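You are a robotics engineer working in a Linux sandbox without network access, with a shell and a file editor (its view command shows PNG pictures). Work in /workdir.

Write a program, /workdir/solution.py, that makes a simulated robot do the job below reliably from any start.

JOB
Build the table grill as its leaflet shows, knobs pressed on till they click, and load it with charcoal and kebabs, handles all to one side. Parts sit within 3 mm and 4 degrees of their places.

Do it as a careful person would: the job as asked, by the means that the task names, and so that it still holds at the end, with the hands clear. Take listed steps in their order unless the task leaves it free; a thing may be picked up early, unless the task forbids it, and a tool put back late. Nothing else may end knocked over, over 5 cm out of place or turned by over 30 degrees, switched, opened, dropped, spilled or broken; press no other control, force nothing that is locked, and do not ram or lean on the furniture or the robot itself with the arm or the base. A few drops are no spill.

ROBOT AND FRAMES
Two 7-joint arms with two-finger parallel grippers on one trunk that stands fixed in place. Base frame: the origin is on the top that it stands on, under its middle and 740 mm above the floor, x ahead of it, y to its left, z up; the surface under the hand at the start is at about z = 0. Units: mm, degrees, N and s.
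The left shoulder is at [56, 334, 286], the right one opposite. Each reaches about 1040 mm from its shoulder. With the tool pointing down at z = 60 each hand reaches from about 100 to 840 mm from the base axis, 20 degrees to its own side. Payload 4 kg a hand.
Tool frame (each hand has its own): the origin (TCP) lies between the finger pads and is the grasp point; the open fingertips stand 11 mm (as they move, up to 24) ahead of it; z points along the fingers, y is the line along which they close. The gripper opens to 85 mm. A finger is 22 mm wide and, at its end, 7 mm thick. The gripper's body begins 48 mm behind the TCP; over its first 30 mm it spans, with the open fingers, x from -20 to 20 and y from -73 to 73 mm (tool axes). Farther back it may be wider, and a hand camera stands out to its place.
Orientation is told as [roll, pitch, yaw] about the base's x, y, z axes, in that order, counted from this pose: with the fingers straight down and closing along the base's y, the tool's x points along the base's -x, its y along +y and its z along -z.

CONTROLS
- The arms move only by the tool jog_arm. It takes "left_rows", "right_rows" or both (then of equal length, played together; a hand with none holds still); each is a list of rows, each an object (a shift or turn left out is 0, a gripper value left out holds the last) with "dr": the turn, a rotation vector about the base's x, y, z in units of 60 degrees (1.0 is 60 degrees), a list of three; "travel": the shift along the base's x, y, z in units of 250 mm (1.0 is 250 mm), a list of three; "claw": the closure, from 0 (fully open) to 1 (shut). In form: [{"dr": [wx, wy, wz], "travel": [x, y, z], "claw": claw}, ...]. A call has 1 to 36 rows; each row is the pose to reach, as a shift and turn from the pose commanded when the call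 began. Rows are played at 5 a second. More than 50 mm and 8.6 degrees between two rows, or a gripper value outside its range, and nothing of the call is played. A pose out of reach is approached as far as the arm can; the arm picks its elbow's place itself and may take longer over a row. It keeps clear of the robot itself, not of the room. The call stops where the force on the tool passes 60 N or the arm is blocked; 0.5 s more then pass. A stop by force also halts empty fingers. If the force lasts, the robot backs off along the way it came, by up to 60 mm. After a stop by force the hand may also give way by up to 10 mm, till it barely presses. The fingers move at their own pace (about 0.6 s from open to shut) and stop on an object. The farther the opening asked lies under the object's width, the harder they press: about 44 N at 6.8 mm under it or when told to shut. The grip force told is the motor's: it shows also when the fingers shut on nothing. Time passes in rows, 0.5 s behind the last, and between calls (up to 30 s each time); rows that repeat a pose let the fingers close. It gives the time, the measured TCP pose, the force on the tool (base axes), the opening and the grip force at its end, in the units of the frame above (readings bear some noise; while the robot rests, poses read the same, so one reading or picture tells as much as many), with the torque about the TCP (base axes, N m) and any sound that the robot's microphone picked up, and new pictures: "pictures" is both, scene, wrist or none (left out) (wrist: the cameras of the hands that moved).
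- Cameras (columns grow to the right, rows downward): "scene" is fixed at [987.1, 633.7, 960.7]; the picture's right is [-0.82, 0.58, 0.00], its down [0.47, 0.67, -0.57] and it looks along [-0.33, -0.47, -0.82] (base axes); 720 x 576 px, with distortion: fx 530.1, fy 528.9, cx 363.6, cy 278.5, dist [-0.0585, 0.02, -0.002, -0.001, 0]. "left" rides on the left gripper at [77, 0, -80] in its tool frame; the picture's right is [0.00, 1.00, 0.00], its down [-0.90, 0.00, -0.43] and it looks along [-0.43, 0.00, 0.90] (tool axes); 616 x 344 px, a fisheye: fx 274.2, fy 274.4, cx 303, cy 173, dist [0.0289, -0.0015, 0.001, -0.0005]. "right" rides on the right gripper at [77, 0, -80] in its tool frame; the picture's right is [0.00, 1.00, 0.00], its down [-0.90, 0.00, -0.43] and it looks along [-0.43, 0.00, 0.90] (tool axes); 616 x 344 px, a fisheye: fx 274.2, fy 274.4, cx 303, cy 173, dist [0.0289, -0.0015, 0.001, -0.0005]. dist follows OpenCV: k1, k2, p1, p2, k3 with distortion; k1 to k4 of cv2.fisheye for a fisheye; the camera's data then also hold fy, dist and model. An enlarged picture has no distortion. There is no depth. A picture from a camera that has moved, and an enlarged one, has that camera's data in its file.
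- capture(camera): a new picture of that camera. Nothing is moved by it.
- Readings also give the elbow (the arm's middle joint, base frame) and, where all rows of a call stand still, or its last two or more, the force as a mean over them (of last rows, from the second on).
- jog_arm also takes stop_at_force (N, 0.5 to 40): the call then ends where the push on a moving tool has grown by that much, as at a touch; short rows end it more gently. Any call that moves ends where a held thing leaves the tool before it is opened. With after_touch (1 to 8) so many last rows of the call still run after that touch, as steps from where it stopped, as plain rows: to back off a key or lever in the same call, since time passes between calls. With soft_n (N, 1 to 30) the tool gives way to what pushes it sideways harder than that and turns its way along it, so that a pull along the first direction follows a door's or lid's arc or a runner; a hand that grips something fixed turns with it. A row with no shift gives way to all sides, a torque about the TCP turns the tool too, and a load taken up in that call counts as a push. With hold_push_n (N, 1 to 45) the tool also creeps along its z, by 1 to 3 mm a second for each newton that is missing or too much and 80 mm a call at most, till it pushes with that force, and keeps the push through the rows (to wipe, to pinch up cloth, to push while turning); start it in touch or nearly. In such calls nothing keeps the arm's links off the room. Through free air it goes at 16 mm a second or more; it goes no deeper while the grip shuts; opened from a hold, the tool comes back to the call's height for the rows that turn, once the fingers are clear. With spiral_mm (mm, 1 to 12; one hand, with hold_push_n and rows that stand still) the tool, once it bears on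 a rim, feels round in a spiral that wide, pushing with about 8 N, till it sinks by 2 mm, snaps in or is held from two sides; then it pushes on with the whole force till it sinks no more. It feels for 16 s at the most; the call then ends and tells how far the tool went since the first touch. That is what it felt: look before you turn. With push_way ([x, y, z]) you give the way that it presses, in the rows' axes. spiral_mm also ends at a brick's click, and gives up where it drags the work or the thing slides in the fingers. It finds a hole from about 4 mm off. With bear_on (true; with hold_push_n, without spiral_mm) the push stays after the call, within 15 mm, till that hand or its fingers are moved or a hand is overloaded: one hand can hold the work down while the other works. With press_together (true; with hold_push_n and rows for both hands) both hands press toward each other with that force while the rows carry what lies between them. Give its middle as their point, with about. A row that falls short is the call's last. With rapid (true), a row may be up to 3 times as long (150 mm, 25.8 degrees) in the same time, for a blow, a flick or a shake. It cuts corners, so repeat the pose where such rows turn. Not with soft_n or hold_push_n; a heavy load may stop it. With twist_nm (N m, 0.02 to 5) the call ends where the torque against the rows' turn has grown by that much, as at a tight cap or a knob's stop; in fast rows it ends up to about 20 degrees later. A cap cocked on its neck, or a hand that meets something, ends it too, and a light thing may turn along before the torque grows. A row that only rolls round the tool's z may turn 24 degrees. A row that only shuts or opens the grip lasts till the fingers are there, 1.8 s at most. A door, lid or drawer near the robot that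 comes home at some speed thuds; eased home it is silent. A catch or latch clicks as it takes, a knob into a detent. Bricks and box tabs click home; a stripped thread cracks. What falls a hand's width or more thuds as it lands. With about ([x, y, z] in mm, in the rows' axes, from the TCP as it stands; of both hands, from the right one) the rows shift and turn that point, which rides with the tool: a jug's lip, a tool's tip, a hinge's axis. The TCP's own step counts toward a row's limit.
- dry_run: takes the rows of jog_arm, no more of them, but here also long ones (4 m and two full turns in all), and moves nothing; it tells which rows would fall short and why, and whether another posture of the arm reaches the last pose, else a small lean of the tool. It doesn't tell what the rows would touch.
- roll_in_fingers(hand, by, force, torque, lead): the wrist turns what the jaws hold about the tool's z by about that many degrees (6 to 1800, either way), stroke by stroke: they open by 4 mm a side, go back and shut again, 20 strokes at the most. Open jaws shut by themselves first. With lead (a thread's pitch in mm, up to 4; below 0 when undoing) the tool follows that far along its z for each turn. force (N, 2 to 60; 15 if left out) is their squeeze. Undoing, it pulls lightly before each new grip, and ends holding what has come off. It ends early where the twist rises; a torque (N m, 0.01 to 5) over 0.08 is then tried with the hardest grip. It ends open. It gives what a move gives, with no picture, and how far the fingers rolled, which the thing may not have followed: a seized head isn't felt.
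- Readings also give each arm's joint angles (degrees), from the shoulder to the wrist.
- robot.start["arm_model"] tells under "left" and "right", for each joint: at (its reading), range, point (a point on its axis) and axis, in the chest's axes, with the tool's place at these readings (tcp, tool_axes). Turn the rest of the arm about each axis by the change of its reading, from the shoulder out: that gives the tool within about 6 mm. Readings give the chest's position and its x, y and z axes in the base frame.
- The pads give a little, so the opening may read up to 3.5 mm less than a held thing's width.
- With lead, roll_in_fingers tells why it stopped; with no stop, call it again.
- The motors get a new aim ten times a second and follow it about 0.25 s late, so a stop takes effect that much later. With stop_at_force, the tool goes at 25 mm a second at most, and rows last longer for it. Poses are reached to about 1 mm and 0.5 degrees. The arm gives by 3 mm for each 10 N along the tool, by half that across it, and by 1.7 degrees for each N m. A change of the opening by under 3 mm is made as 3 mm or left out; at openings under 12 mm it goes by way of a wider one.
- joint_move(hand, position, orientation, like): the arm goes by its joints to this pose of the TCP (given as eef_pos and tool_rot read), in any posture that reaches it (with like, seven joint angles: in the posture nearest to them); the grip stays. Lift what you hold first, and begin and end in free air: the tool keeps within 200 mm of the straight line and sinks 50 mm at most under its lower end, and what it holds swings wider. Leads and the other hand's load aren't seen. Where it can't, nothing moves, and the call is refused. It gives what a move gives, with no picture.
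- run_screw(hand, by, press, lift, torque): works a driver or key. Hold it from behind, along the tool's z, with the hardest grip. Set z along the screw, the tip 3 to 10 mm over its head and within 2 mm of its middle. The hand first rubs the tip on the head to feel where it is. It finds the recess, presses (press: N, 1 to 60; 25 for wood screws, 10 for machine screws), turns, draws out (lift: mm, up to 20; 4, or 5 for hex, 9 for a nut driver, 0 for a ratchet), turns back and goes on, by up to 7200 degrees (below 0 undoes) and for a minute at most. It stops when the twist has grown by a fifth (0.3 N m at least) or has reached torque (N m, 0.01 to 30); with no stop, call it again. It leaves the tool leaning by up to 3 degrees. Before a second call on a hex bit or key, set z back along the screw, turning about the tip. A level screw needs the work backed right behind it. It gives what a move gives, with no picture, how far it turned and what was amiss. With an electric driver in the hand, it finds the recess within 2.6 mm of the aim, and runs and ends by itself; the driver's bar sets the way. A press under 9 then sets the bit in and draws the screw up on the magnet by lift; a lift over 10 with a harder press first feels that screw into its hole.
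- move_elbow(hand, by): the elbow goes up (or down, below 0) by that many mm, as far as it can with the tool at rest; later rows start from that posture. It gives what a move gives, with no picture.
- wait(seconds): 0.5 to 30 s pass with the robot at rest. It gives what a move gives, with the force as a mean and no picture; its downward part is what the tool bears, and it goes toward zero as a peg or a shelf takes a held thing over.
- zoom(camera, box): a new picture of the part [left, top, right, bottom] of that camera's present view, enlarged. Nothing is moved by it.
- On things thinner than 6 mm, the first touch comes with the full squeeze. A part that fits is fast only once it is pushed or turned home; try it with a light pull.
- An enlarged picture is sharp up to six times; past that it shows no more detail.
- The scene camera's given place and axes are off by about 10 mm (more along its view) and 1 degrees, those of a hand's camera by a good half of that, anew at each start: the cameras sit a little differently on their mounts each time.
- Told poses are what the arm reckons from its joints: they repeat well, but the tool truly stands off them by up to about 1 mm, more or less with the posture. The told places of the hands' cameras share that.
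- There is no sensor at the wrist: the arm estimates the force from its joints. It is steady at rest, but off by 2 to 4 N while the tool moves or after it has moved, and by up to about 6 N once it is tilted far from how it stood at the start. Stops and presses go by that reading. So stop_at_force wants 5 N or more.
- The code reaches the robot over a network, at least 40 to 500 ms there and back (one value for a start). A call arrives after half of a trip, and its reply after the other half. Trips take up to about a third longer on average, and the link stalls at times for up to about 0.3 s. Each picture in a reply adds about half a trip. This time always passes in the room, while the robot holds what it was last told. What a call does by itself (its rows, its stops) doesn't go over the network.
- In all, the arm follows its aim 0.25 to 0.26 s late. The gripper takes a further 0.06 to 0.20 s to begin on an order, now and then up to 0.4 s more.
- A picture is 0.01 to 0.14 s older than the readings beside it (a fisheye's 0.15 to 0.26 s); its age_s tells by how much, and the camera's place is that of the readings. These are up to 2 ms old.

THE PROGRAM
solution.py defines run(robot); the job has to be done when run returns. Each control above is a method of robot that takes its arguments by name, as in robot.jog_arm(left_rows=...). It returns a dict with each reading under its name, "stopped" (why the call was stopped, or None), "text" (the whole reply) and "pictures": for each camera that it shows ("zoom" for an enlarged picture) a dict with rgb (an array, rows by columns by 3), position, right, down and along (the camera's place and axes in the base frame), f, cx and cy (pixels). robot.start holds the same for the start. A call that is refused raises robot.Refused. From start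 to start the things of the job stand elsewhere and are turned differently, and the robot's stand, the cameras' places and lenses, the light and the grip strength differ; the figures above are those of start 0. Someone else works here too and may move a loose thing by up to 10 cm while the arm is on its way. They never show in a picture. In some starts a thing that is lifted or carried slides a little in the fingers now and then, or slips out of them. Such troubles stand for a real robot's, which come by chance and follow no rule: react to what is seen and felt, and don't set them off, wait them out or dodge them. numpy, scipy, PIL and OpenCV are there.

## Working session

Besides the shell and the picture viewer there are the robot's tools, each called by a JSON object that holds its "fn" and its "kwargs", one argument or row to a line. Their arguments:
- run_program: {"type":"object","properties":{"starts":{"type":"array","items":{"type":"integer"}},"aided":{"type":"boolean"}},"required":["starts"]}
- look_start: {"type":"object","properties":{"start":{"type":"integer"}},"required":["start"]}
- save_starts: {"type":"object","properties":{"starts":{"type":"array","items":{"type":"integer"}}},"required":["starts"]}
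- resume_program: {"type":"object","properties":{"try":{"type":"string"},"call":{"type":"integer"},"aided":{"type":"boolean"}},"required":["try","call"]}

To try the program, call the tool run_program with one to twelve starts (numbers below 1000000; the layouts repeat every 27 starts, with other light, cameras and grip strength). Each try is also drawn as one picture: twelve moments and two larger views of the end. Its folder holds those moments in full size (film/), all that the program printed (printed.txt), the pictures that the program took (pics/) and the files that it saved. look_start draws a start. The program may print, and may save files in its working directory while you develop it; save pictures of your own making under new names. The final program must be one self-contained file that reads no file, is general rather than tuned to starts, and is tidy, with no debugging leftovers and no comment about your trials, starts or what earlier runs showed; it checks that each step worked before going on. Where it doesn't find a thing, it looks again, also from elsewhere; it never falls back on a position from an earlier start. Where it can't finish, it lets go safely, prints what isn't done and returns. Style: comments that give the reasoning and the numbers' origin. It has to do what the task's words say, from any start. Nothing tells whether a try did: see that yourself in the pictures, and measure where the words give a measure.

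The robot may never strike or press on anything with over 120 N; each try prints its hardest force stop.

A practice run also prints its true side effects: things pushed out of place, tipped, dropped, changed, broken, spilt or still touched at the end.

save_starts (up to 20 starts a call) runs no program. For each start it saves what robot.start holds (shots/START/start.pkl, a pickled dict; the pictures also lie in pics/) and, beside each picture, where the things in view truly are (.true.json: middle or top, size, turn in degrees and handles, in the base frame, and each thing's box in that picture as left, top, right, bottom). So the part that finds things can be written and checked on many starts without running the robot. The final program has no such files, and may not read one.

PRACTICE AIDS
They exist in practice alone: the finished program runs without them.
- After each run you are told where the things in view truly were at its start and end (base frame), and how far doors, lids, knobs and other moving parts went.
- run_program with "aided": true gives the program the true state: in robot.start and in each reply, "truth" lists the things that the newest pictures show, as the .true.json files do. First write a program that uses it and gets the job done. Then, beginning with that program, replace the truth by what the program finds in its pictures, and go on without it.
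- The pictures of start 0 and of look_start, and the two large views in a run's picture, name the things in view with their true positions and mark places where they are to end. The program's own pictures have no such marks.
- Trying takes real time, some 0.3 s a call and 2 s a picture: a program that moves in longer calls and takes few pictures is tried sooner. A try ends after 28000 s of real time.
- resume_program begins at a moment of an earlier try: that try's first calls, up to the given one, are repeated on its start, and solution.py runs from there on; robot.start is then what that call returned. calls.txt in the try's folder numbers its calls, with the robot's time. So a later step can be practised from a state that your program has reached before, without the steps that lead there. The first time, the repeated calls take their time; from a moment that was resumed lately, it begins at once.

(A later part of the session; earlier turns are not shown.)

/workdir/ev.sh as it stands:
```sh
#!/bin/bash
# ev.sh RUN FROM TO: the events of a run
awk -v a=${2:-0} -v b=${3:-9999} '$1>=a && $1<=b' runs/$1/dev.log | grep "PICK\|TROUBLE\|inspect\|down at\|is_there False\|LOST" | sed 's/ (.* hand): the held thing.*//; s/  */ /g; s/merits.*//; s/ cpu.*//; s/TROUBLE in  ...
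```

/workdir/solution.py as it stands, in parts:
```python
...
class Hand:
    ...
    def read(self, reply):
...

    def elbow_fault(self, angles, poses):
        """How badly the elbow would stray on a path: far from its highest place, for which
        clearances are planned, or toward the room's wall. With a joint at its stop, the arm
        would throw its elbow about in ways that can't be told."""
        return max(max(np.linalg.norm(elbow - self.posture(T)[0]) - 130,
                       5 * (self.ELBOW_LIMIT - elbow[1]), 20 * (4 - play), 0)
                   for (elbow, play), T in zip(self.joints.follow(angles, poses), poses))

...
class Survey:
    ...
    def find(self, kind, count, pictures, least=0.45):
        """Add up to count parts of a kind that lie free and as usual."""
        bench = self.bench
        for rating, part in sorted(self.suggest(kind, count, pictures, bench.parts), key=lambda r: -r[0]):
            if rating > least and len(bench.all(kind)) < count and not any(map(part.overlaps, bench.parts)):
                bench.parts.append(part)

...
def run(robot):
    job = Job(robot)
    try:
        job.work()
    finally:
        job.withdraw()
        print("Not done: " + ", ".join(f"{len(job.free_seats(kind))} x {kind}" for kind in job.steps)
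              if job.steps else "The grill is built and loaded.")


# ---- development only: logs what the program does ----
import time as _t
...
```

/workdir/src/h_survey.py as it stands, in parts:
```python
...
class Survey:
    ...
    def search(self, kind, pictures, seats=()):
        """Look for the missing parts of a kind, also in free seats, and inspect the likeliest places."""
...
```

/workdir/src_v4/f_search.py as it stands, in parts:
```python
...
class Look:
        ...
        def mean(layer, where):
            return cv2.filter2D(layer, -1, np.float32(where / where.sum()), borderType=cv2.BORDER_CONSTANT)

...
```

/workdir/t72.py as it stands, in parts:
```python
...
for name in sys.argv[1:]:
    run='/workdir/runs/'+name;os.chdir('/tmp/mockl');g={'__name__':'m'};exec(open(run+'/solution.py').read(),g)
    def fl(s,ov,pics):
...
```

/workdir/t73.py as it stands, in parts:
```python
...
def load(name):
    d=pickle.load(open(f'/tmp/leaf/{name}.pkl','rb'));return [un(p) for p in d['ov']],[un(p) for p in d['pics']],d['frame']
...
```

```bash
cd /workdir; ls runs/040_start97; ./ev.sh 040_start97; for s in 94 95 96 97 98 99; do echo $s $(grep -c snap runs/040_start$s/dev.log) $(grep -c PICK runs/040_start$s/dev.log); done; cat runs/040_start97/printed.txt | tail -8 | cut -c1-300
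```

```text
calls.txt
dev.log
film
film.png
fits
layout.pkl
pics
printed.txt
solution.py
trace.pkl
 56 PICK pan right [693.1 -214.4 0.0 | 76.6 0.0] lean 6 / 6 w 1.6
 62 T:drive the right arm was stopped in row 4
 93 inspect True pan [690.5 -214.3 0.0 | 76.6 0.0] -> [690.1 -214.0 -1.3 | 76.7 0.9] 0.99/144 0.95/144 0.97/144 across 0.93 tone 0.94 merit 
 93 PICK pan right [690.1 -214.0 -1.3 | 76.7 0.9] lean 6 / 6 w 1.6
107 PICK grate left [463.9 439.9 0.0 | -130.9 0.0] lean 0 / 0 w 3
114 T:drive the left arm was stopped in row 6
144 inspect True grate [479.2 419.6 0.0 | 47.0 0.0] -> [479.0 420.6 -0.0 | 46.8 0.5] 0.65/144 0.85/144 0.70/144 across 0.75 tone 1.00 merit 
144 PICK grate left [479.0 420.6 -0.0 | 46.8 0.5] lean 0 / 0 w 3
158 PICK long wall right [475.9 -215.5 10.0 | 91.1 0.0] lean 18 / 18 w 3
173 PICK long wall right [433.9 -216.5 10.0 | 91.0 0.0] lean 0 / 0 w 3
187 PICK short wall right [518.0 -215.1 10.0 | 91.2 0.0] lean 24 / 24 w 3
203 PICK short wall right [560.0 -214.2 10.0 | 91.0 0.0] lean 0 / 0 w 3
218 PICK knob left [395.3 140.6 0.0 | 120.0 0.0] lean 6 / 6 w 25
236 PICK knob left [406.0 91.7 0.0 | -120.0 0.0] lean 6 / 6 w 25
253 PICK knob left [762.8 96.3 0.0 | 180.0 0.0] lean 18 / 18 w 25
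259 T:drive the left arm was stopped in row 5
289 inspect True knob [782.7 53.2 0.0 | 60.0 0.0] -> [783.0 54.6 19.3 | -120.0 179.5] 1.00/42 1.00/40 1.00/40 across 0.97 tone 0.71 merit 20
289 PICK knob right [688.2 -48.0 0.0 | 150.0 0.0] lean 6 / 6 w 25
307 PICK knob right [783.0 54.6 19.3 | -120.0 179.5] lean 42 / 138 w 25
312 down at [418.4 304.6 12.5 | -160.3 90.0]
313 T:drive the right arm was stopped in row 4
345 inspect True knob [738.6 -70.9 0.0 | 30.0 0.0] -> [734.5 -62.6 11.8 | -58.4 89.5] 1.00/42 0.55/42 1.00/42 across 0.86 tone 1.00 merit 13
345 PICK knob right [734.5 -62.6 11.8 | -58.4 89.5] lean 12 / 90 w 18
350 down at [727.2 -158.3 12.5 | -95.3 90.0]
354 PICK knob right [727.2 -158.3 12.5 | -95.3 90.0] lean 36 / 54 w 25
374 PICK briquette left [696.4 135.0 0.0 | 57.3 0.0] lean 0 / 0 w 54
391 PICK briquette left [782.5 -60.2 7.1 | 18.3 60.0] lean 42 / 18 w 54
405 PICK briquette left [820.2 82.1 0.0 | 94.3 0.0] lean 24 / 24 w 54
420 PICK briquette right [796.1 171.1 7.1 | 164.6 60.0] lean 54 / 6 w 54
435 PICK briquette left [677.4 41.8 0.0 | -27.7 0.0] lean 24 / 24 w 54
460 PICK kebab left [695.5 392.1 4.0 | 1.9 0.0] lean 12 / 12 w 14
474 PICK kebab left [693.8 447.8 4.0 | 1.9 0.0] lean 12 / 12 w 14
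488 PICK kebab left [697.3 336.4 4.0 | 1.8 0.0] lean 12 / 12 w 14
502 PICK kebab left [691.5 503.5 4.0 | 2.0 0.0] lean 18 / 18 w 14
94 4 19
95 4 20
96 4 19
97 4 24
98 4 20
99 4 19
Trouble: the right arm was stopped in row 4 (right hand): the held thing left the tool
Trouble: the left arm was stopped in row 6 (left hand): the held thing left the tool
Trouble: the left arm was stopped in row 5 (left hand): the held thing left the tool
Trouble: the right arm was stopped in row 4 (right hand): the held thing left the tool
The grill is built and loaded.
real 1871 s, cpu 238 s, 530 calls
```

View /workdir/runs/040_start97/film.png

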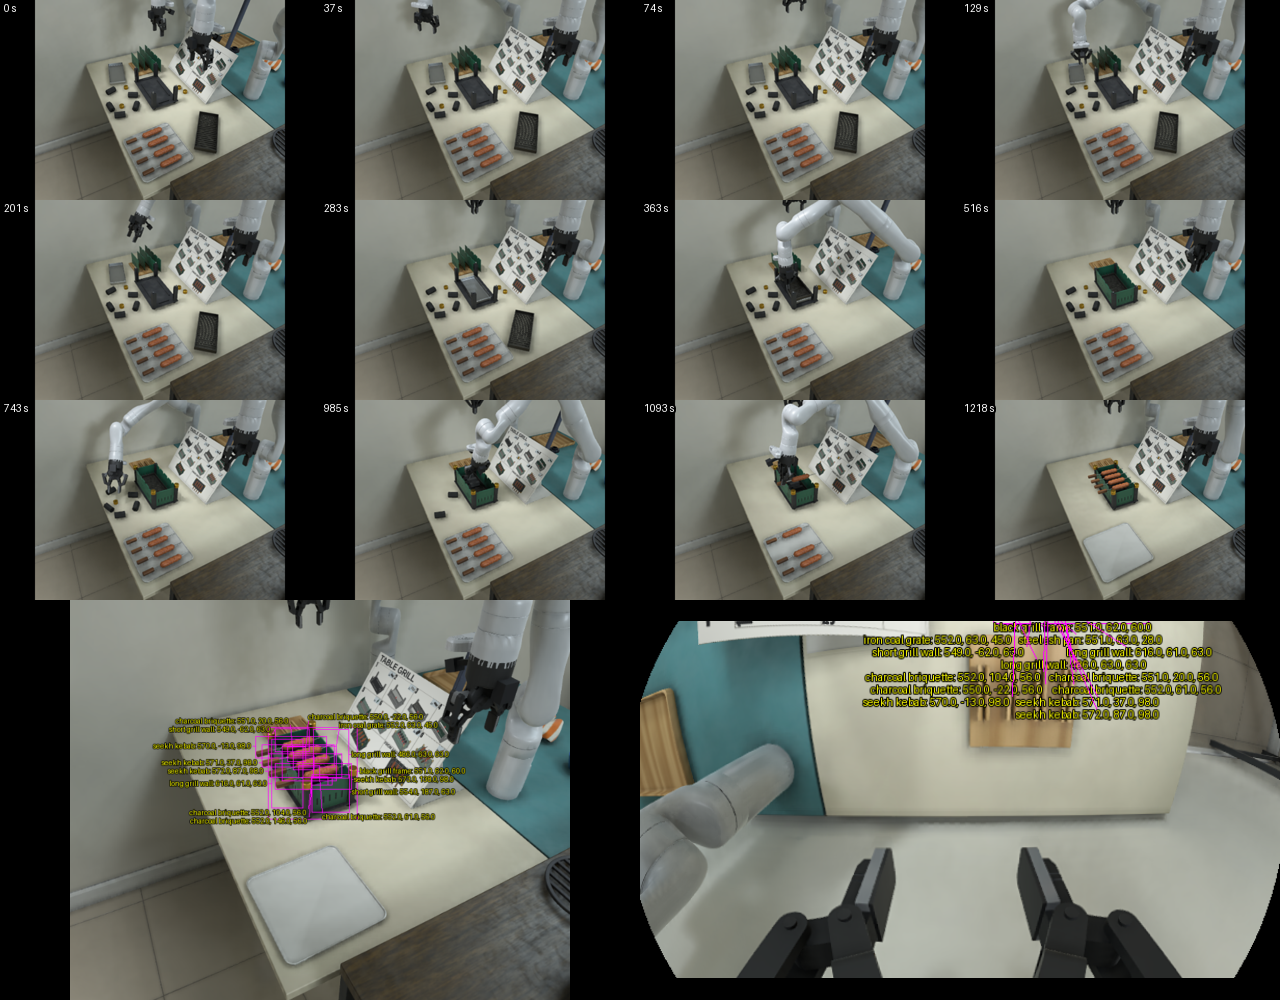

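```bash
cd /workdir && ls view | head -50; ls pics | head; ls runs | head -8; ls runs/001*/pics | head -20
```

```text
a.jpg
a.png
h.jpg
s1.png
s2.png
s3.png
v.png
003_start0
004_start23
005_start0
006_start0
007_start0
008_start13
008_start15
008_start19ls: cannot access 'runs/001*/pics': No such file or directory
```

```bash
cd /workdir && cat > /tmp/lf.py <<'EOF'
import pickle,cv2,numpy as np,sys
def recs(f):
    out=[]
    with open(f,'rb') as h:
        while True:
            try: out.append(pickle.load(h))
            except Exception: return out
ims=[]
for run in sys.argv[1:]:
    R=recs(f'runs/{run}/trace.pkl')
    for n,(name,kw,r) in enumerate(R[:60]):
        if name=='zoom' and kw['camera']=='scene':
            im=cv2.imdecode(r['pictures']['zoom']['rgb'],1)[:,:,::-1]; print(n,im.shape,kw); last=im
    ims.append(last)
cv2.imwrite('view/v.png',np.hstack(ims))
EOF
python /tmp/lf.py 040_start94; ls runs/003_start0/pics | head -30; ls runs/004_start23/pics | head -30
```

```text
48 (579, 720, 3) {'camera': 'scene', 'box': [291.9341732514801, 162.1994443478112, 477.26851376533085, 333.9632240809069]}
49 (579, 720, 3) {'camera': 'scene', 'box': [2.3851690795600007, 0.0, 720.0, 576.0]}
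58 (579, 720, 3) {'camera': 'scene', 'box': [286.98493822226976, 165.79371607295212, 472.72238336180624, 338.58738523768943]}
000_left.json
000_left.png
000_right.json
000_right.png
000_scene.json
000_scene.png
001_scene.json
001_scene.png
002_zoom.json
002_zoom.png
003_zoom.json
003_zoom.png
004_zoom.json
004_zoom.png
005_zoom.json
005_zoom.png
006_zoom.json
006_zoom.png
007_zoom.json
007_zoom.png
008_zoom.json
008_zoom.png
009_zoom.json
009_zoom.png
010_zoom.json
010_zoom.png
011_zoom.json
011_zoom.png
012_zoom.json
012_zoom.png
000_left.json
000_left.png
000_right.json
000_right.png
000_scene.json
000_scene.png
```

```bash
cd /workdir && python - <<'EOF'
import cv2,numpy as np,glob
fs=sorted(glob.glob('runs/003_start0/pics/*zoom.png'))
ims=[cv2.resize(cv2.imread(f),(300,240)) for f in fs[:20]]
while len(ims)%5: ims.append(ims[0]*0)
cv2.imwrite('view/v.png',np.vstack([np.hstack(ims[i:i+5]) for i in range(0,len(ims),5)]))
print(fs[:20])
EOF
```

```text
['runs/003_start0/pics/002_zoom.png', 'runs/003_start0/pics/003_zoom.png', 'runs/003_start0/pics/004_zoom.png', 'runs/003_start0/pics/005_zoom.png', 'runs/003_start0/pics/006_zoom.png', 'runs/003_start0/pics/007_zoom.png', 'runs/003_start0/pics/008_zoom.png', 'runs/003_start0/pics/009_zoom.png', 'runs/003_start0/pics/010_zoom.png', 'runs/003_start0/pics/011_zoom.png', 'runs/003_start0/pics/012_zoom.png', 'runs/003_start0/pics/013_zoom.png', 'runs/003_start0/pics/014_zoom.png', 'runs/003_start0/pics/015_zoom.png', 'runs/003_start0/pics/016_zoom.png']
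```

View /workdir/view/v.png

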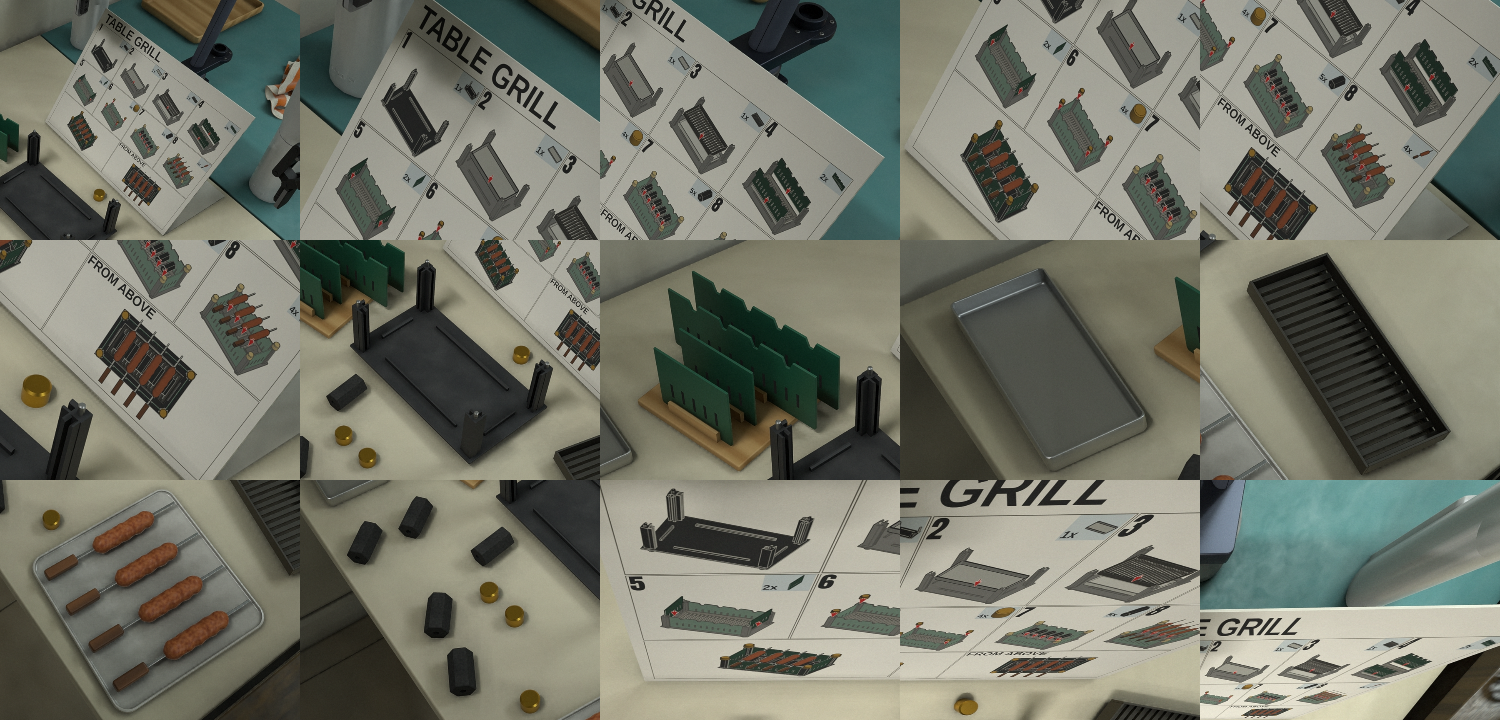

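View /workdir/start0/pics/000_scene.png

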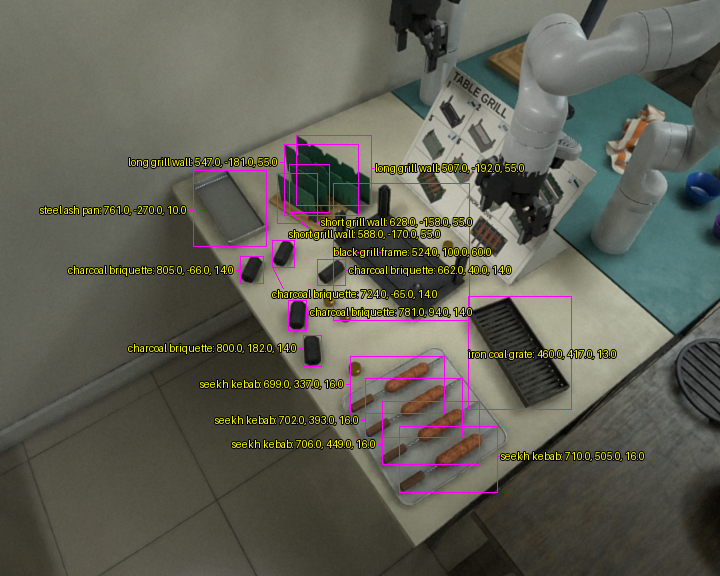

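```bash
cd /workdir && ls start0 start0/pics; ls shots | head -3; ls shots/0 shots/0/pics; python -c "
import json,glob
for f in glob.glob('shots/0/pics/*scene*true.json'): 
    d=json.load(open(f)); print(json.dumps(d)[:2500])"
```

```text
start0:
pics

start0/pics:
000_left.json
000_left.png
000_right.json
000_right.png
000_scene.json
000_scene.png
0
1
10
shots/0:
pics
start.pkl

shots/0/pics:
000_left.json
000_left.png
000_left.true.json
000_right.json
000_right.png
000_right.true.json
000_scene.json
000_scene.png
000_scene.true.json
{"time_s": 0.0, "things": [{"name": "black grill frame", "centre": [524.0, 100.0, 60.0], "size": [274.0, 154.0, 120.0], "yaw": 94.0, "tilt": 0, "foot_top_z": [0.0, 120.0], "box": [333, 183, 469, 320]}, {"name": "steel ash pan", "centre": [761.0, -270.0, 10.0], "size": [224.0, 96.0, 20.0], "yaw": 88.0, "tilt": 0, "foot_top_z": [0.0, 20.0], "box": [193, 170, 266, 246]}, {"name": "iron coal grate", "centre": [460.0, 417.0, 13.0], "size": [224.0, 96.0, 26.0], "yaw": 78.0, "tilt": 0, "foot_top_z": [0.0, 26.0], "box": [468, 296, 571, 409]}, {"name": "long grill wall", "centre": [547.0, -181.0, 55.0], "size": [235.0, 3.0, 90.0], "yaw": 106.0, "tilt": 0, "foot_top_z": [10.0, 100.0], "box": [284, 144, 358, 215]}, {"name": "short grill wall", "centre": [628.0, -158.0, 55.0], "size": [116.0, 3.0, 90.0], "yaw": 106.0, "tilt": 0, "foot_top_z": [10.0, 100.0], "box": [277, 173, 317, 223]}, {"name": "long grill wall", "centre": [507.0, -192.0, 55.0], "size": [235.0, 3.0, 90.0], "yaw": 106.0, "tilt": 0, "foot_top_z": [10.0, 100.0], "box": [296, 135, 371, 205]}, {"name": "short grill wall", "centre": [588.0, -170.0, 55.0], "size": [116.0, 3.0, 90.0], "yaw": 106.0, "tilt": 0, "foot_top_z": [10.0, 100.0], "box": [289, 164, 329, 212]}, {"name": "charcoal briquette",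 "centre": [805.0, -66.0, 14.0], "size": [33.0, 54.0, 29.0], "yaw": -49.0, "tilt": 0, "foot_top_z": [0.0, 29.0], "box": [240, 256, 263, 283]}, {"name": "charcoal briquette", "centre": [724.0, -65.0, 14.0], "size": [33.0, 54.0, 29.0], "yaw": -52.0, "tilt": 0, "foot_top_z": [0.0, 29.0], "box": [272, 240, 294, 267]}, {"name": "charcoal briquette", "centre": [781.0, 94.0, 14.0], "size": [33.0, 54.0, 29.0], "yaw": -36.0, "tilt": 0, "foot_top_z": [0.0, 29.0], "box": [288, 300, 306, 330]}, {"name": "charcoal briquette", "centre": [662.0, 40.0, 14.0], "size": [33.0, 54.0, 29.0], "yaw": -80.0, "tilt": 0, "foot_top_z": [0.0, 29.0], "box": [317, 259, 345, 285]}, {"name": "charcoal briquette", "centre": [800.0, 182.0, 14.0], "size": [33.0, 54.0, 29.0], "yaw": -27.0, "tilt": 0, "foot_top_z": [0.0, 29.0], "box": [303, 335, 321, 366]}, {"name": "seekh kebab", "centre": [699.0, 337.0, 16.0], "size": [24.0, 214.0, 24.0], "yaw": 86.0, "tilt": 0, "foot_top_z": [4.0, 28.0], "box": [350, 356, 444, 413]}, {"name": "seekh kebab", "centre": [702.0, 393.0, 16.0], "size": [24.0, 214.0, 24.0], "yaw": 86.0, "tilt": 0, "foot_top_z": [4.0, 28.0], "box": [365, 378, 462, 437]}, {"name": "seekh kebab", "centre": [706.0, 449.0, 16.0], "size": [24.0,
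```

```bash
cd /workdir && cat > t80.py <<'EOF'
import re,glob,numpy as np,collections,sys
S=collections.defaultdict(list)
for f in sorted(glob.glob('runs/03[1-9]_*/dev.log')):
    kind=None
    for l in open(f):
        m=re.search(r'PICK (.*?) (left|right)',l)
        if m: kind=m[1]
        m=re.search(r'measure (SEATED|REVIEW).*TRUE \[(.*?)\] \(meas \[(.*?)\]',l)
        if m and 'LOST' not in l:
            t=np.array(m[2].split(),float);me=np.array(m[3].split(),float)
            S[kind,m[1]].append((np.hypot(*t[:2]),np.hypot(*me[:2]),np.hypot(*(t-me)[:2]),t[0],t[1],t[2]))
for k,v in sorted(S.items()):
    v=np.array(v);ok=v[:,1]<2.31
    print(k,len(v),'accepted',ok.sum(),'true p50/p90/max',np.percentile(v[ok,0],[50,90,100]).round(1),'err',np.percentile(v[ok,2],[50,90,100]).round(1),'mean',v[ok,3:].mean(0).round(1))
EOF
python t80.py
```

```text
('briquette', 'REVIEW') 151 accepted 151 true p50/p90/max [1.  1.4 2.3] err [0.5 0.9 1.5] mean [ 0.3 -0.2 -0.8]
('briquette', 'SEATED') 139 accepted 139 true p50/p90/max [1.  1.4 2.3] err [0.6 1.1 1.8] mean [ 0.3 -0.1 -0.8]Traceback (most recent call last):
  File "/workdir/t80.py", line 14, in <module>
    print(k,len(v),'accepted',ok.sum(),'true p50/p90/max',np.percentile(v[ok,0],[50,90,100]).round(1),'err',np.percentile(v[ok,2],[50,90,100]).round(1),'mean',v[ok,3:].mean(0).round(1))
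                                                          ~~~~~~~~~~~~~^^^^^^^^^^^^^^^^^^^^^
    return _quantile_unchecked(
        a, q, axis, out, overwrite_input, method, keepdims, weights)
    return _ureduce(a,
                    func=_quantile_ureduce_func,
    ...<5 lines>...
                    overwrite_input=overwrite_input,
                    method=method)
    r = func(a, **kwargs)
    result = _quantile(arr,
                       quantiles=q,
    ...<2 lines>...
                       out=out,
                       weights=wgt)
    slices_having_nans = np.isnan(arr[-1, ...])
                                  ~~~^^^^^^^^^
IndexError: index -1 is out of bounds for axis 0 with size 0
```

```bash
cd /workdir && sed -i 's/    print(k,len(v)/    if ok.any(): print(k,len(v)/' t80.py && python t80.py
```

```text
('briquette', 'REVIEW') 151 accepted 151 true p50/p90/max [1.  1.4 2.3] err [0.5 0.9 1.5] mean [ 0.3 -0.2 -0.8]
('briquette', 'SEATED') 139 accepted 139 true p50/p90/max [1.  1.4 2.3] err [0.6 1.1 1.8] mean [ 0.3 -0.1 -0.8]
('grate', 'SEATED') 38 accepted 37 true p50/p90/max [1.  2.  2.2] err [0.6 0.8 2.9] mean [-0.  -0.3 -3. ]
('kebab', 'REVIEW') 88 accepted 88 true p50/p90/max [0.9 1.8 2.3] err [0.5 1.1 1.6] mean [ 0.3 -0.5  0. ]
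('kebab', 'SEATED') 89 accepted 89 true p50/p90/max [0.9 1.6 2.1] err [0.7 1.1 1.6] mean [ 0.3 -0.5  0. ]
('long wall', 'SEATED') 54 accepted 54 true p50/p90/max [1.  1.5 2. ] err [0.6 1.1 1.3] mean [ 0.2 -0.1  0. ]
('pan', 'SEATED') 39 accepted 39 true p50/p90/max [1.  1.  1.4] err [0.5 1.  1.7] mean [0. 0. 0.]
('short wall', 'SEATED') 54 accepted 54 true p50/p90/max [1.  1.4 1.6] err [0.8 1.4 2.5] mean [ 0.4 -0.2  0. ]
```

{"fn": "run_program", "kwargs": {
  "starts": [100,101,102,103,104,105]
}}

```text
start 100: the program ran to its end; ended at 1094 s after 407 calls; force stops 0; side effects: none; picture: runs/041_start100/film.png
truly, at the start (base frame, mm): black grill frame middle [481.0, 75.0, 60.0], turned -104.0 degrees; steel ash pan middle [782.0, -240.0, 10.0], turned 89.0 degrees; iron coal grate middle [433.0, 362.0, 13.0], turned 91.0 degrees; long grill wall middle [578.0, -249.0, 55.0], turned 88.0 degrees; short grill wall middle [662.0, -252.0, 55.0], turned 88.0 degrees; long grill wall middle [536.0, -247.0, 55.0], turned 88.0 degrees; short grill wall middle [620.0, -250.0, 55.0], turned 88.0 degrees; charcoal briquette middle [663.0, -49.0, 14.0], turned 70.0 degrees; charcoal briquette middle [814.0, 100.0, 14.0], turned -36.0 degrees; charcoal briquette middle [738.0, 99.0, 14.0], turned -83.0 degrees; charcoal briquette middle [684.0, 221.0, 14.0], turned 79.0 degrees; charcoal briquette middle [786.0, 177.0, 14.0], turned 67.0 degrees; seekh kebab middle [693.0, 316.0, 16.0], turned 88.0 degrees; seekh kebab middle [695.0, 372.0, 16.0], turned 88.0 degrees; seekh kebab middle [697.0, 428.0, 16.0], turned 88.0 degrees; seekh kebab middle [699.0, 484.0, 16.0], turned 88.0 degrees
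truly, at the end (base frame, mm): black grill frame middle [481.0, 75.0, 60.0], turned -104.0 degrees; steel ash pan middle [482.0, 75.0, 28.0], turned -104.0 degrees; iron coal grate middle [481.0, 75.0, 45.0], turned -104.0 degrees; long grill wall middle [545.0, 59.0, 63.0], turned -104.0 degrees; short grill wall middle [513.0, 197.0, 63.0], turned 166.0 degrees; long grill wall middle [419.0, 91.0, 63.0], turned -104.0 degrees; short grill wall middle [451.0, -46.0, 63.0], turned 166.0 degrees; charcoal briquette middle [471.0, 34.0, 56.0], turned 76.0 degrees; charcoal briquette middle [502.0, 157.0, 56.0], turned 76.0 degrees; charcoal briquette middle [481.0, 75.0, 56.0], turned -104.0 degrees; charcoal briquette middle [462.0, -5.0, 56.0], turned 76.0 degrees; charcoal briquette middle [493.0, 116.0, 56.0], turned 76.0 degrees; seekh kebab middle [494.0, 46.0, 98.0], turned 76.0 degrees; seekh kebab middle [483.0, -3.0, 98.0], turned 76.0 degrees; seekh kebab middle [519.0, 143.0, 98.0], turned 75.0 degrees; seekh kebab middle [507.0, 95.0, 98.0], turned 75.0 degrees
Trouble: a knob isn't where it was
The grill is built and loaded.
real 1407 s, cpu 150 s, 407 calls

start 101: the program ran to its end; ended at 1431 s after 557 calls; force stops 0; side effects: none; picture: runs/041_start101/film.png
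truly, at the start (base frame, mm): black grill frame middle [550.0, 80.0, 60.0], turned 90.0 degrees; steel ash pan middle [717.0, -277.0, 10.0], turned 88.0 degrees; iron coal grate middle [365.0, 427.0, 13.0], turned -166.0 degrees; long grill wall middle [526.0, -210.0, 55.0], turned 83.0 degrees; short grill wall middle [610.0, -221.0, 55.0], turned 83.0 degrees; long grill wall middle [485.0, -205.0, 55.0], turned 83.0 degrees; short grill wall middle [568.0, -215.0, 55.0], turned 83.0 degrees; charcoal briquette middle [802.0, -159.0, 14.0], turned -175.0 degrees; charcoal briquette middle [727.0, -87.0, 14.0], turned 46.0 degrees; charcoal briquette middle [783.0, 64.0, 14.0], turned -164.0 degrees; charcoal briquette middle [801.0, 221.0, 14.0], turned 104.0 degrees; charcoal briquette middle [472.0, 267.0, 14.0], turned -35.0 degrees; seekh kebab middle [667.0, 332.0, 16.0], turned 81.0 degrees; seekh kebab middle [676.0, 388.0, 16.0], turned 81.0 degrees; seekh kebab middle [685.0, 443.0, 16.0], turned 81.0 degrees; seekh kebab middle [693.0, 498.0, 16.0], turned 81.0 degrees
truly, at the end (base frame, mm): black grill frame middle [550.0, 80.0, 60.0], turned 90.0 degrees; steel ash pan middle [550.0, 79.0, 28.0], turned 90.0 degrees; iron coal grate middle [550.0, 79.0, 45.0], turned -90.0 degrees; long grill wall middle [485.0, 80.0, 63.0], turned -90.0 degrees; short grill wall middle [549.0, 205.0, 63.0], turned 0.0 degrees; long grill wall middle [615.0, 80.0, 63.0], turned 90.0 degrees; short grill wall middle [550.0, -45.0, 63.0], turned 180.0 degrees; charcoal briquette middle [551.0, 80.0, 56.0], turned -90.0 degrees; charcoal briquette middle [551.0, 122.0, 56.0], turned 90.0 degrees; charcoal briquette middle [550.0, -3.0, 56.0], turned 90.0 degrees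; charcoal briquette middle [549.0, 38.0, 56.0], turned 90.0 degrees; charcoal briquette middle [550.0, 165.0, 56.0], turned 90.0 degrees; seekh kebab middle [569.0, 155.0, 98.0], turned 89.0 degrees; seekh kebab middle [570.0, 6.0, 98.0], turned 90.0 degrees; seekh kebab middle [569.0, 55.0, 98.0], turned 90.0 degrees; seekh kebab middle [569.0, 105.0, 98.0], turned 89.0 degrees
Trouble: the left arm was stopped in row 5 (left hand): the held thing left the tool
Trouble: the left arm was stopped in row 9 (left hand): the held thing left the tool
Trouble: the right arm was stopped in row 4 (right hand): the held thing left the tool
Trouble: the left arm was stopped in row 13 (left hand): the held thing left the tool
The grill is built and loaded.
real 1892 s, cpu 313 s, 557 calls

start 102: the program ran to its end; ended at 875 s after 388 calls; force stops 0; side effects: none; picture: runs/041_start102/film.png
truly, at the start (base frame, mm): black grill frame middle [542.0, 57.0, 60.0], turned 91.0 degrees; steel ash pan middle [670.0, -264.0, 10.0], turned 88.0 degrees; iron coal grate middle [344.0, 423.0, 13.0], turned -179.0 degrees; long grill wall middle [458.0, -249.0, 55.0], turned 87.0 degrees; short grill wall middle [542.0, -253.0, 55.0], turned 87.0 degrees; long grill wall middle [416.0, -246.0, 55.0], turned 87.0 degrees; short grill wall middle [500.0, -251.0, 55.0], turned 87.0 degrees; charcoal briquette middle [738.0, -81.0, 14.0], turned -14.0 degrees; charcoal briquette middle [787.0, 1.0, 14.0], turned 168.0 degrees; charcoal briquette middle [673.0, 207.0, 14.0], turned -31.0 degrees; charcoal briquette middle [717.0, -6.0, 14.0], turned 169.0 degrees; charcoal briquette middle [766.0, 240.0, 14.0], turned 78.0 degrees; seekh kebab middle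 [687.0, 338.0, 16.0], turned 96.0 degrees; seekh kebab middle [681.0, 394.0, 16.0], turned 96.0 degrees; seekh kebab middle [675.0, 450.0, 16.0], turned 96.0 degrees; seekh kebab middle [669.0, 505.0, 16.0], turned 96.0 degrees
truly, at the end (base frame, mm): black grill frame middle [542.0, 57.0, 60.0], turned 91.0 degrees; steel ash pan middle [543.0, 58.0, 28.0], turned 91.0 degrees; iron coal grate middle [542.0, 59.0, 45.0], turned -89.0 degrees; long grill wall middle [607.0, 58.0, 63.0], turned 91.0 degrees; short grill wall middle [544.0, -68.0, 63.0], turned -179.0 degrees; long grill wall middle [477.0, 56.0, 63.0], turned -89.0 degrees; short grill wall middle [540.0, 181.0, 63.0], turned 1.0 degrees; charcoal briquette middle [542.0, 99.0, 56.0], turned 91.0 degrees; charcoal briquette middle [542.0, 56.0, 56.0], turned 91.0 degrees; charcoal briquette middle [544.0, -28.0, 56.0], turned 91.0 degrees; charcoal briquette middle [540.0, 140.0, 56.0], turned -89.0 degrees; charcoal briquette middle [542.0, 15.0, 56.0], turned -89.0 degrees; seekh kebab middle [562.0, 82.0, 98.0], turned 91.0 degrees; seekh kebab middle [562.0, -18.0, 98.0], turned 90.0 degrees; seekh kebab middle [561.0, 132.0, 98.0], turned 91.0 degrees; seekh kebab middle [563.0, 32.0, 98.0], turned 91.0 degrees
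The grill is built and loaded.
real 1264 s, cpu 153 s, 388 calls

start 103: the program ran to its end; ended at 905 s after 398 calls; force stops 0; side effects: none; picture: runs/041_start103/film.png
truly, at the start (base frame, mm): black grill frame middle [587.0, 97.0, 60.0], turned 91.0 degrees; steel ash pan middle [780.0, -248.0, 10.0], turned 81.0 degrees; iron coal grate middle [425.0, 404.0, 13.0], turned 178.0 degrees; long grill wall middle [548.0, -254.0, 55.0], turned 62.0 degrees; short grill wall middle [622.0, -293.0, 55.0], turned 62.0 degrees; long grill wall middle [511.0, -234.0, 55.0], turned 62.0 degrees; short grill wall middle [585.0, -273.0, 55.0], turned 62.0 degrees; charcoal briquette middle [576.0, -94.0, 14.0], turned -82.0 degrees; charcoal briquette middle [816.0, -14.0, 14.0], turned 121.0 degrees; charcoal briquette middle [840.0, 61.0, 14.0], turned 110.0 degrees; charcoal briquette middle [746.0, 222.0, 14.0], turned 133.0 degrees; charcoal briquette middle [735.0, 42.0, 14.0], turned 39.0 degrees; seekh kebab middle [755.0, 309.0, 16.0], turned 88.0 degrees; seekh kebab middle [757.0, 365.0, 16.0], turned 88.0 degrees; seekh kebab middle [758.0, 421.0, 16.0], turned 88.0 degrees; seekh kebab middle [760.0, 477.0, 16.0], turned 88.0 degrees
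truly, at the end (base frame, mm): black grill frame middle [587.0, 97.0, 60.0], turned 91.0 degrees; steel ash pan middle [587.0, 97.0, 28.0], turned 91.0 degrees; iron coal grate middle [588.0, 97.0, 45.0], turned 91.0 degrees; long grill wall middle [523.0, 96.0, 63.0], turned 91.0 degrees; short grill wall middle [589.0, -27.0, 63.0], turned -179.0 degrees; long grill wall middle [652.0, 98.0, 63.0], turned 91.0 degrees; short grill wall middle [585.0, 222.0, 63.0], turned -179.0 degrees; charcoal briquette middle [587.0, 55.0, 56.0], turned 91.0 degrees; charcoal briquette middle [586.0, 140.0, 56.0], turned -89.0 degrees; charcoal briquette middle [588.0, 97.0, 56.0], turned -88.0 degrees; charcoal briquette middle [589.0, 13.0, 56.0], turned 91.0 degrees; charcoal briquette middle [585.0, 182.0, 56.0], turned 91.0 degrees; seekh kebab middle [608.0, 23.0, 98.0], turned 91.0 degrees; seekh kebab middle [605.0, 173.0, 98.0], turned 91.0 degrees; seekh kebab middle [607.0, 73.0, 98.0], turned 91.0 degrees; seekh kebab middle [605.0, 123.0, 98.0], turned 91.0 degrees
Trouble: the left arm was stopped in row 4 (left hand): the held thing left the tool
The grill is built and loaded.
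real 1284 s, cpu 128 s, 398 calls

start 104: the program ran to its end; ended at 1039 s after 424 calls; force stops 0; side effects: none; picture: runs/041_start104/film.png
truly, at the start (base frame, mm): black grill frame middle [508.0, 102.0, 60.0], turned -180.0 degrees; steel ash pan middle [765.0, -236.0, 10.0], turned 96.0 degrees; iron coal grate middle [435.0, 457.0, 13.0], turned 50.0 degrees; long grill wall middle [485.0, -214.0, 55.0], turned 63.0 degrees; short grill wall middle [560.0, -252.0, 55.0], turned 63.0 degrees; long grill wall middle [448.0, -195.0, 55.0], turned 63.0 degrees; short grill wall middle [523.0, -233.0, 55.0], turned 63.0 degrees; charcoal briquette middle [798.0, 202.0, 14.0], turned 91.0 degrees; charcoal briquette middle [653.0, -46.0, 14.0], turned -9.0 degrees; charcoal briquette middle [707.0, 75.0, 14.0], turned -75.0 degrees; charcoal briquette middle [793.0, -60.0, 14.0], turned 3.0 degrees; charcoal briquette middle [692.0, 205.0, 14.0], turned 153.0 degrees; seekh kebab middle [709.0, 326.0, 16.0], turned 93.0 degrees; seekh kebab middle [706.0, 382.0, 16.0], turned 93.0 degrees; seekh kebab middle [702.0, 438.0, 16.0], turned 93.0 degrees; seekh kebab middle [699.0, 494.0, 16.0], turned 93.0 degrees
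truly, at the end (base frame, mm): black grill frame middle [508.0, 102.0, 60.0], turned -180.0 degrees; steel ash pan middle [507.0, 102.0, 28.0], turned -180.0 degrees; iron coal grate middle [508.0, 102.0, 45.0], turned 0.0 degrees; long grill wall middle [508.0, 168.0, 63.0], turned 0.0 degrees; short grill wall middle [383.0, 102.0, 63.0], turned 91.0 degrees; long grill wall middle [508.0, 38.0, 63.0], turned 0.0 degrees; short grill wall middle [633.0, 102.0, 63.0], turned -90.0 degrees; charcoal briquette middle [509.0, 102.0, 56.0], turned -180.0 degrees; charcoal briquette middle [425.0, 102.0, 56.0], turned 0.0 degrees; charcoal briquette middle [551.0, 103.0, 56.0], turned 1.0 degrees; charcoal briquette middle [593.0, 103.0, 56.0], turned 0.0 degrees; charcoal briquette middle [466.0, 102.0, 56.0], turned -180.0 degrees; seekh kebab middle [483.0, 121.0, 98.0], turned -179.0 degrees; seekh kebab middle [433.0, 121.0, 98.0], turned -180.0 degrees; seekh kebab middle [584.0, 123.0, 98.0], turned -180.0 degrees; seekh kebab middle [534.0, 122.0, 98.0], turned -180.0 degrees
Trouble: the left arm was stopped in row 5 (left hand): the held thing left the tool
The grill is built and loaded.
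real 1425 s, cpu 203 s, 424 calls

start 105: the program ran to its end; ended at 986 s after 429 calls; force stops 0; side effects: none; picture: runs/041_start105/film.png
truly, at the start (base frame, mm): black grill frame middle [457.0, 104.0, 60.0], turned -94.0 degrees; steel ash pan middle [769.0, -213.0, 10.0], turned 92.0 degrees; iron coal grate middle [449.0, 429.0, 13.0], turned 107.0 degrees; long grill wall middle [578.0, -257.0, 55.0], turned 101.0 degrees; short grill wall middle [661.0, -242.0, 55.0], turned 101.0 degrees; long grill wall middle [537.0, -265.0, 55.0], turned 101.0 degrees; short grill wall middle [620.0, -250.0, 55.0], turned 101.0 degrees; charcoal briquette middle [660.0, -83.0, 14.0], turned -120.0 degrees; charcoal briquette middle [755.0, -44.0, 14.0], turned 105.0 degrees; charcoal briquette middle [688.0, 97.0, 14.0], turned 82.0 degrees; charcoal briquette middle [777.0, 43.0, 14.0], turned 90.0 degrees; charcoal briquette middle [703.0, 188.0, 14.0], turned 98.0 degrees; seekh kebab middle [684.0, 316.0, 16.0], turned 86.0 degrees; seekh kebab middle [688.0, 372.0, 16.0], turned 86.0 degrees; seekh kebab middle [692.0, 428.0, 16.0], turned 86.0 degrees; seekh kebab middle [696.0, 484.0, 16.0], turned 86.0 degrees
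truly, at the end (base frame, mm): black grill frame middle [457.0, 104.0, 60.0], turned -94.0 degrees; steel ash pan middle [458.0, 104.0, 28.0], turned -94.0 degrees; iron coal grate middle [457.0, 104.0, 45.0], turned -94.0 degrees; long grill wall middle [522.0, 100.0, 63.0], turned -94.0 degrees; short grill wall middle [449.0, -21.0, 63.0], turned 176.0 degrees; long grill wall middle [392.0, 108.0, 63.0], turned -94.0 degrees; short grill wall middle [465.0, 229.0, 63.0], turned 176.0 degrees; charcoal briquette middle [462.0, 189.0, 56.0], turned -94.0 degrees; charcoal briquette middle [458.0, 104.0, 56.0], turned -94.0 degrees; charcoal briquette middle [454.0, 62.0, 56.0], turned 86.0 degrees; charcoal briquette middle [461.0, 147.0, 56.0], turned -94.0 degrees; charcoal briquette middle [451.0, 20.0, 56.0], turned 86.0 degrees; seekh kebab middle [475.0, 78.0, 98.0], turned 86.0 degrees; seekh kebab middle [472.0, 28.0, 98.0], turned 86.0 degrees; seekh kebab middle [481.0, 177.0, 98.0], turned 86.0 degrees; seekh kebab middle [477.0, 127.0, 98.0], turned 87.0 degrees
Trouble: a knob isn't where it was
Trouble: the left arm was stopped in row 5 (left hand): the held thing left the tool
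The grill is built and loaded.
real 1333 s, cpu 168 s, 429 calls
```

```bash
cd /workdir; for s in 100 101 102 103 104 105; do echo $s $(grep -c snap runs/041_start$s/dev.log) $(grep -c PICK runs/041_start$s/dev.log); done; ./ev.sh 041_start101 | grep -v "PICK \(briq\|long\|short\)" | cut -c1-130; echo; ./ev.sh 041_start100 | grep -A3 -B1 "T:" | cut -c1-130
```

```text
100 4 20
101 4 26
102 4 20
103 4 20
104 4 23
105 4 21
 54 PICK pan right [716.4 -275.7 0.0 | 88.2 0.0] lean 12 / 12 w 1.6
 70 PICK grate left [365.4 427.0 0.0 | 14.0 0.0] lean 6 / 6 w 3
 77 T:drive the left arm was stopped in row 5
111 inspect True grate [364.8 434.5 0.0 | 18.0 0.0] -> [363.0 435.5 0.2 | 18.0 0.1] 1.00/144 0.78/144 1.00/144 across 0.99 tone 0.
111 PICK grate left [363.0 435.5 0.2 | -162.0 0.1] lean 6 / 6 w 3
186 PICK knob left [713.3 30.4 0.0 | 180.0 0.0] lean 12 / 12 w 25
204 PICK knob left [420.4 147.6 0.0 | 60.0 0.0] lean 12 / 12 w 25
221 PICK knob left [671.9 181.5 0.0 | 150.0 0.0] lean 6 / 6 w 25
227 T:drive the left arm was stopped in row 9
259 inspect True knob [765.5 148.8 0.0 | 30.0 0.0] -> [765.8 149.0 19.0 | -150.0 179.7] 1.00/42 1.00/42 1.00/42 across 0.99 tone 1
259 PICK knob right [662.3 -30.9 0.0 | 150.0 0.0] lean 6 / 6 w 25
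266 T:drive the right arm was stopped in row 4
299 inspect True knob [653.0 4.8 0.0 | 60.0 0.0] -> [652.8 5.2 19.0 | -120.0 177.7] 1.00/28 0.93/40 1.00/34 across 0.92 tone 0.97 
299 PICK knob left [765.8 149.0 19.0 | -90.0 179.7] lean 48 / 132 w 25
304 down at [524.7 493.4 12.5 | 98.4 90.0]
305 T:drive the left arm was stopped in row 13
337 inspect True knob [579.5 374.4 0.0 | 60.0 0.0] -> [586.1 382.0 16.5 | -161.6 89.8] 1.00/40 1.00/42 1.00/38 across 0.99 tone 0.
337 PICK knob right [652.8 5.2 19.0 | -0.0 177.7] lean 5 / 174 w 25
343 down at [402.4 203.4 18.0 | 34.6 180.0]
347 PICK knob left [402.4 203.4 18.0 | 64.6 180.0] lean 42 / 138 w 25
353 down at [535.2 412.6 12.5 | 11.8 90.0]
358 PICK knob left [535.2 412.6 12.5 | 11.8 90.0] lean 36 / 54 w 25
375 PICK knob left [586.1 382.0 16.5 | -45.5 89.8] lean 24 / 90 w 18.0
382 down at [739.0 199.8 12.5 | -153.3 90.0]
386 PICK knob left [739.0 199.8 12.5 | 33.6 90.0] lean 42 / 48 w 25
486 PICK kebab left [656.7 391.2 4.0 | -8.8 0.0] lean 6 / 6 w 14
500 PICK kebab left [648.1 336.1 4.0 | -8.9 0.0] lean 6 / 6 w 14
514 PICK kebab left [665.4 446.5 4.0 | -8.8 0.0] lean 12 / 12 w 14
528 PICK kebab left [674.0 502.0 4.0 | -8.9 0.0] lean 12 / 12 w 14

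162 PICK knob right [641.7 19.3 0.0 | -90.0 0.0] lean 6 / 6 w 25
166 T:locate a knob isn't where it was 0.00/40 0.07
197 inspect True knob [604.7 54.7 0.0 | 0.0 0.0] -> [604.2 54.9 0.5 | 0.0 0.1] 1.00/40 1.00/40 1.00/40 across 0.97 tone 0.85 merit
197 PICK knob left [676.7 92.4 0.0 | 180.0 0.0] lean 6 / 6 w 25
214 PICK knob left [604.2 54.9 0.5 | 150.0 0.1] lean 6 / 6 w 25
```

```bash
cd /workdir && cat > t81.py <<'EOF'
import re,glob,collections,os
C=collections.Counter();N=collections.Counter();n=0
for f in sorted(glob.glob('runs/*/dev.log')):
    d=os.path.dirname(f);src=open(d+'/solution.py').read()
    if re.search(r'fault|stand\.py|_INJ|experiment',src[src.find('development only'):].replace('elbow_fault','').replace("fault %","")): continue
    kind=None;ev=[];txt=open(f).read()
    for l in txt.splitlines():
        m=re.search(r'PICK (.*?) (left|right)',l)
        if m: kind=m[1];N[kind]+=1
        if 'TROUBLE' in l and 'left the tool' in l: C[kind]+=1;ev.append(kind)
    n+=1
    p=open(d+'/printed.txt').read() if os.path.exists(d+'/printed.txt') else ''
    print(d[5:],ev,'OK' if 'built and' in p else 'NOT' if 'Not done' in p else '?')
print(n,C,N)
EOF
python t81.py | tail -75
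```

```text
0 Counter() Counter()
```

```bash
cd /workdir && sed -i 's/^    if re.search(r.fault.*$/    if src.count("# ---- development only")>2 or d[5:8] in ("036","037","039"): continue/' t81.py && python t81.py | tail -75; head -3 dev/fault.py
```

```text
016_start2 [] NOT
016_start3 [] NOT
017_start10 [] NOT
017_start11 [] NOT
017_start4 [] NOT
017_start5 [] NOT
017_start6 [] NOT
017_start7 [] NOT
017_start8 ['long wall', 'knob'] NOT
017_start9 [] NOT
018_start12 [] NOT
018_start13 ['kebab', 'kebab'] NOT
018_start14 ['knob', 'knob'] NOT
018_start15 ['grate', 'kebab'] NOT
018_start16 ['kebab', 'kebab', 'kebab'] NOT
018_start17 ['pan', 'short wall'] NOT
018_start18 ['pan', 'pan'] NOT
018_start19 ['pan'] NOT
018_start7 [] NOT
018_start8 ['long wall'] NOT
024_start12 [] OK
024_start18 [] OK
024_start19 ['short wall'] OK
024_start7 [] NOT
028_start47 ['knob', 'knob'] OK
028_start48 [] OK
028_start49 [] OK
028_start50 [] OK
028_start51 [] OK
028_start52 [] OK
028_start53 ['grate'] OK
028_start54 ['short wall'] OK
030_start61 [] ?
030_start62 [] NOT
030_start63 [] ?
030_start64 [] NOT
030_start65 ['knob'] OK
030_start66 ['long wall', 'long wall'] ?
030_start67 [] ?
030_start68 [] ?
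030_start69 ['knob'] OK
030_start70 [] OK
030_start71 [] ?
030_start72 [] OK
031_start61 [] OK
031_start62 [] OK
031_start63 [] OK
031_start64 [] OK
031_start66 [] OK
031_start67 [] OK
034_start40 [] OK
034_start41 [] OK
034_start42 [] OK
034_start43 [] OK
034_start44 ['short wall', 'knob'] OK
034_start45 [] OK
038_start83 ['knob'] OK
038_start84 [] OK
038_start85 ['grate'] OK
038_start86 [] OK
038_start87 ['grate'] OK
038_start88 ['kebab'] OK
040_start94 [] OK
040_start95 [] OK
040_start96 [] OK
040_start97 ['pan', 'grate', 'knob', 'knob'] OK
040_start98 [] OK
040_start99 [] OK
041_start100 [] OK
041_start101 ['grate', 'knob', 'knob', 'knob'] OK
041_start102 [] OK
041_start103 ['kebab'] OK
041_start104 ['knob'] OK
041_start105 ['knob'] OK
86 Counter({'knob': 16, 'kebab': 8, 'grate': 6, 'pan': 5, 'long wall': 4, 'short wall': 4}) Counter({'briquette': 395, 'knob': 307, 'kebab': 251, 'short wall': 161, 'long wall': 158, 'pan': 94, 'grate': 94})
# ---- development only: lets parts drop early in their carry ----
FAULTS={'pan':1,'grate':1,'knob':2,'briquette':1,'kebab':1};ROWS=(3,9)
_F={'armed':None}
```

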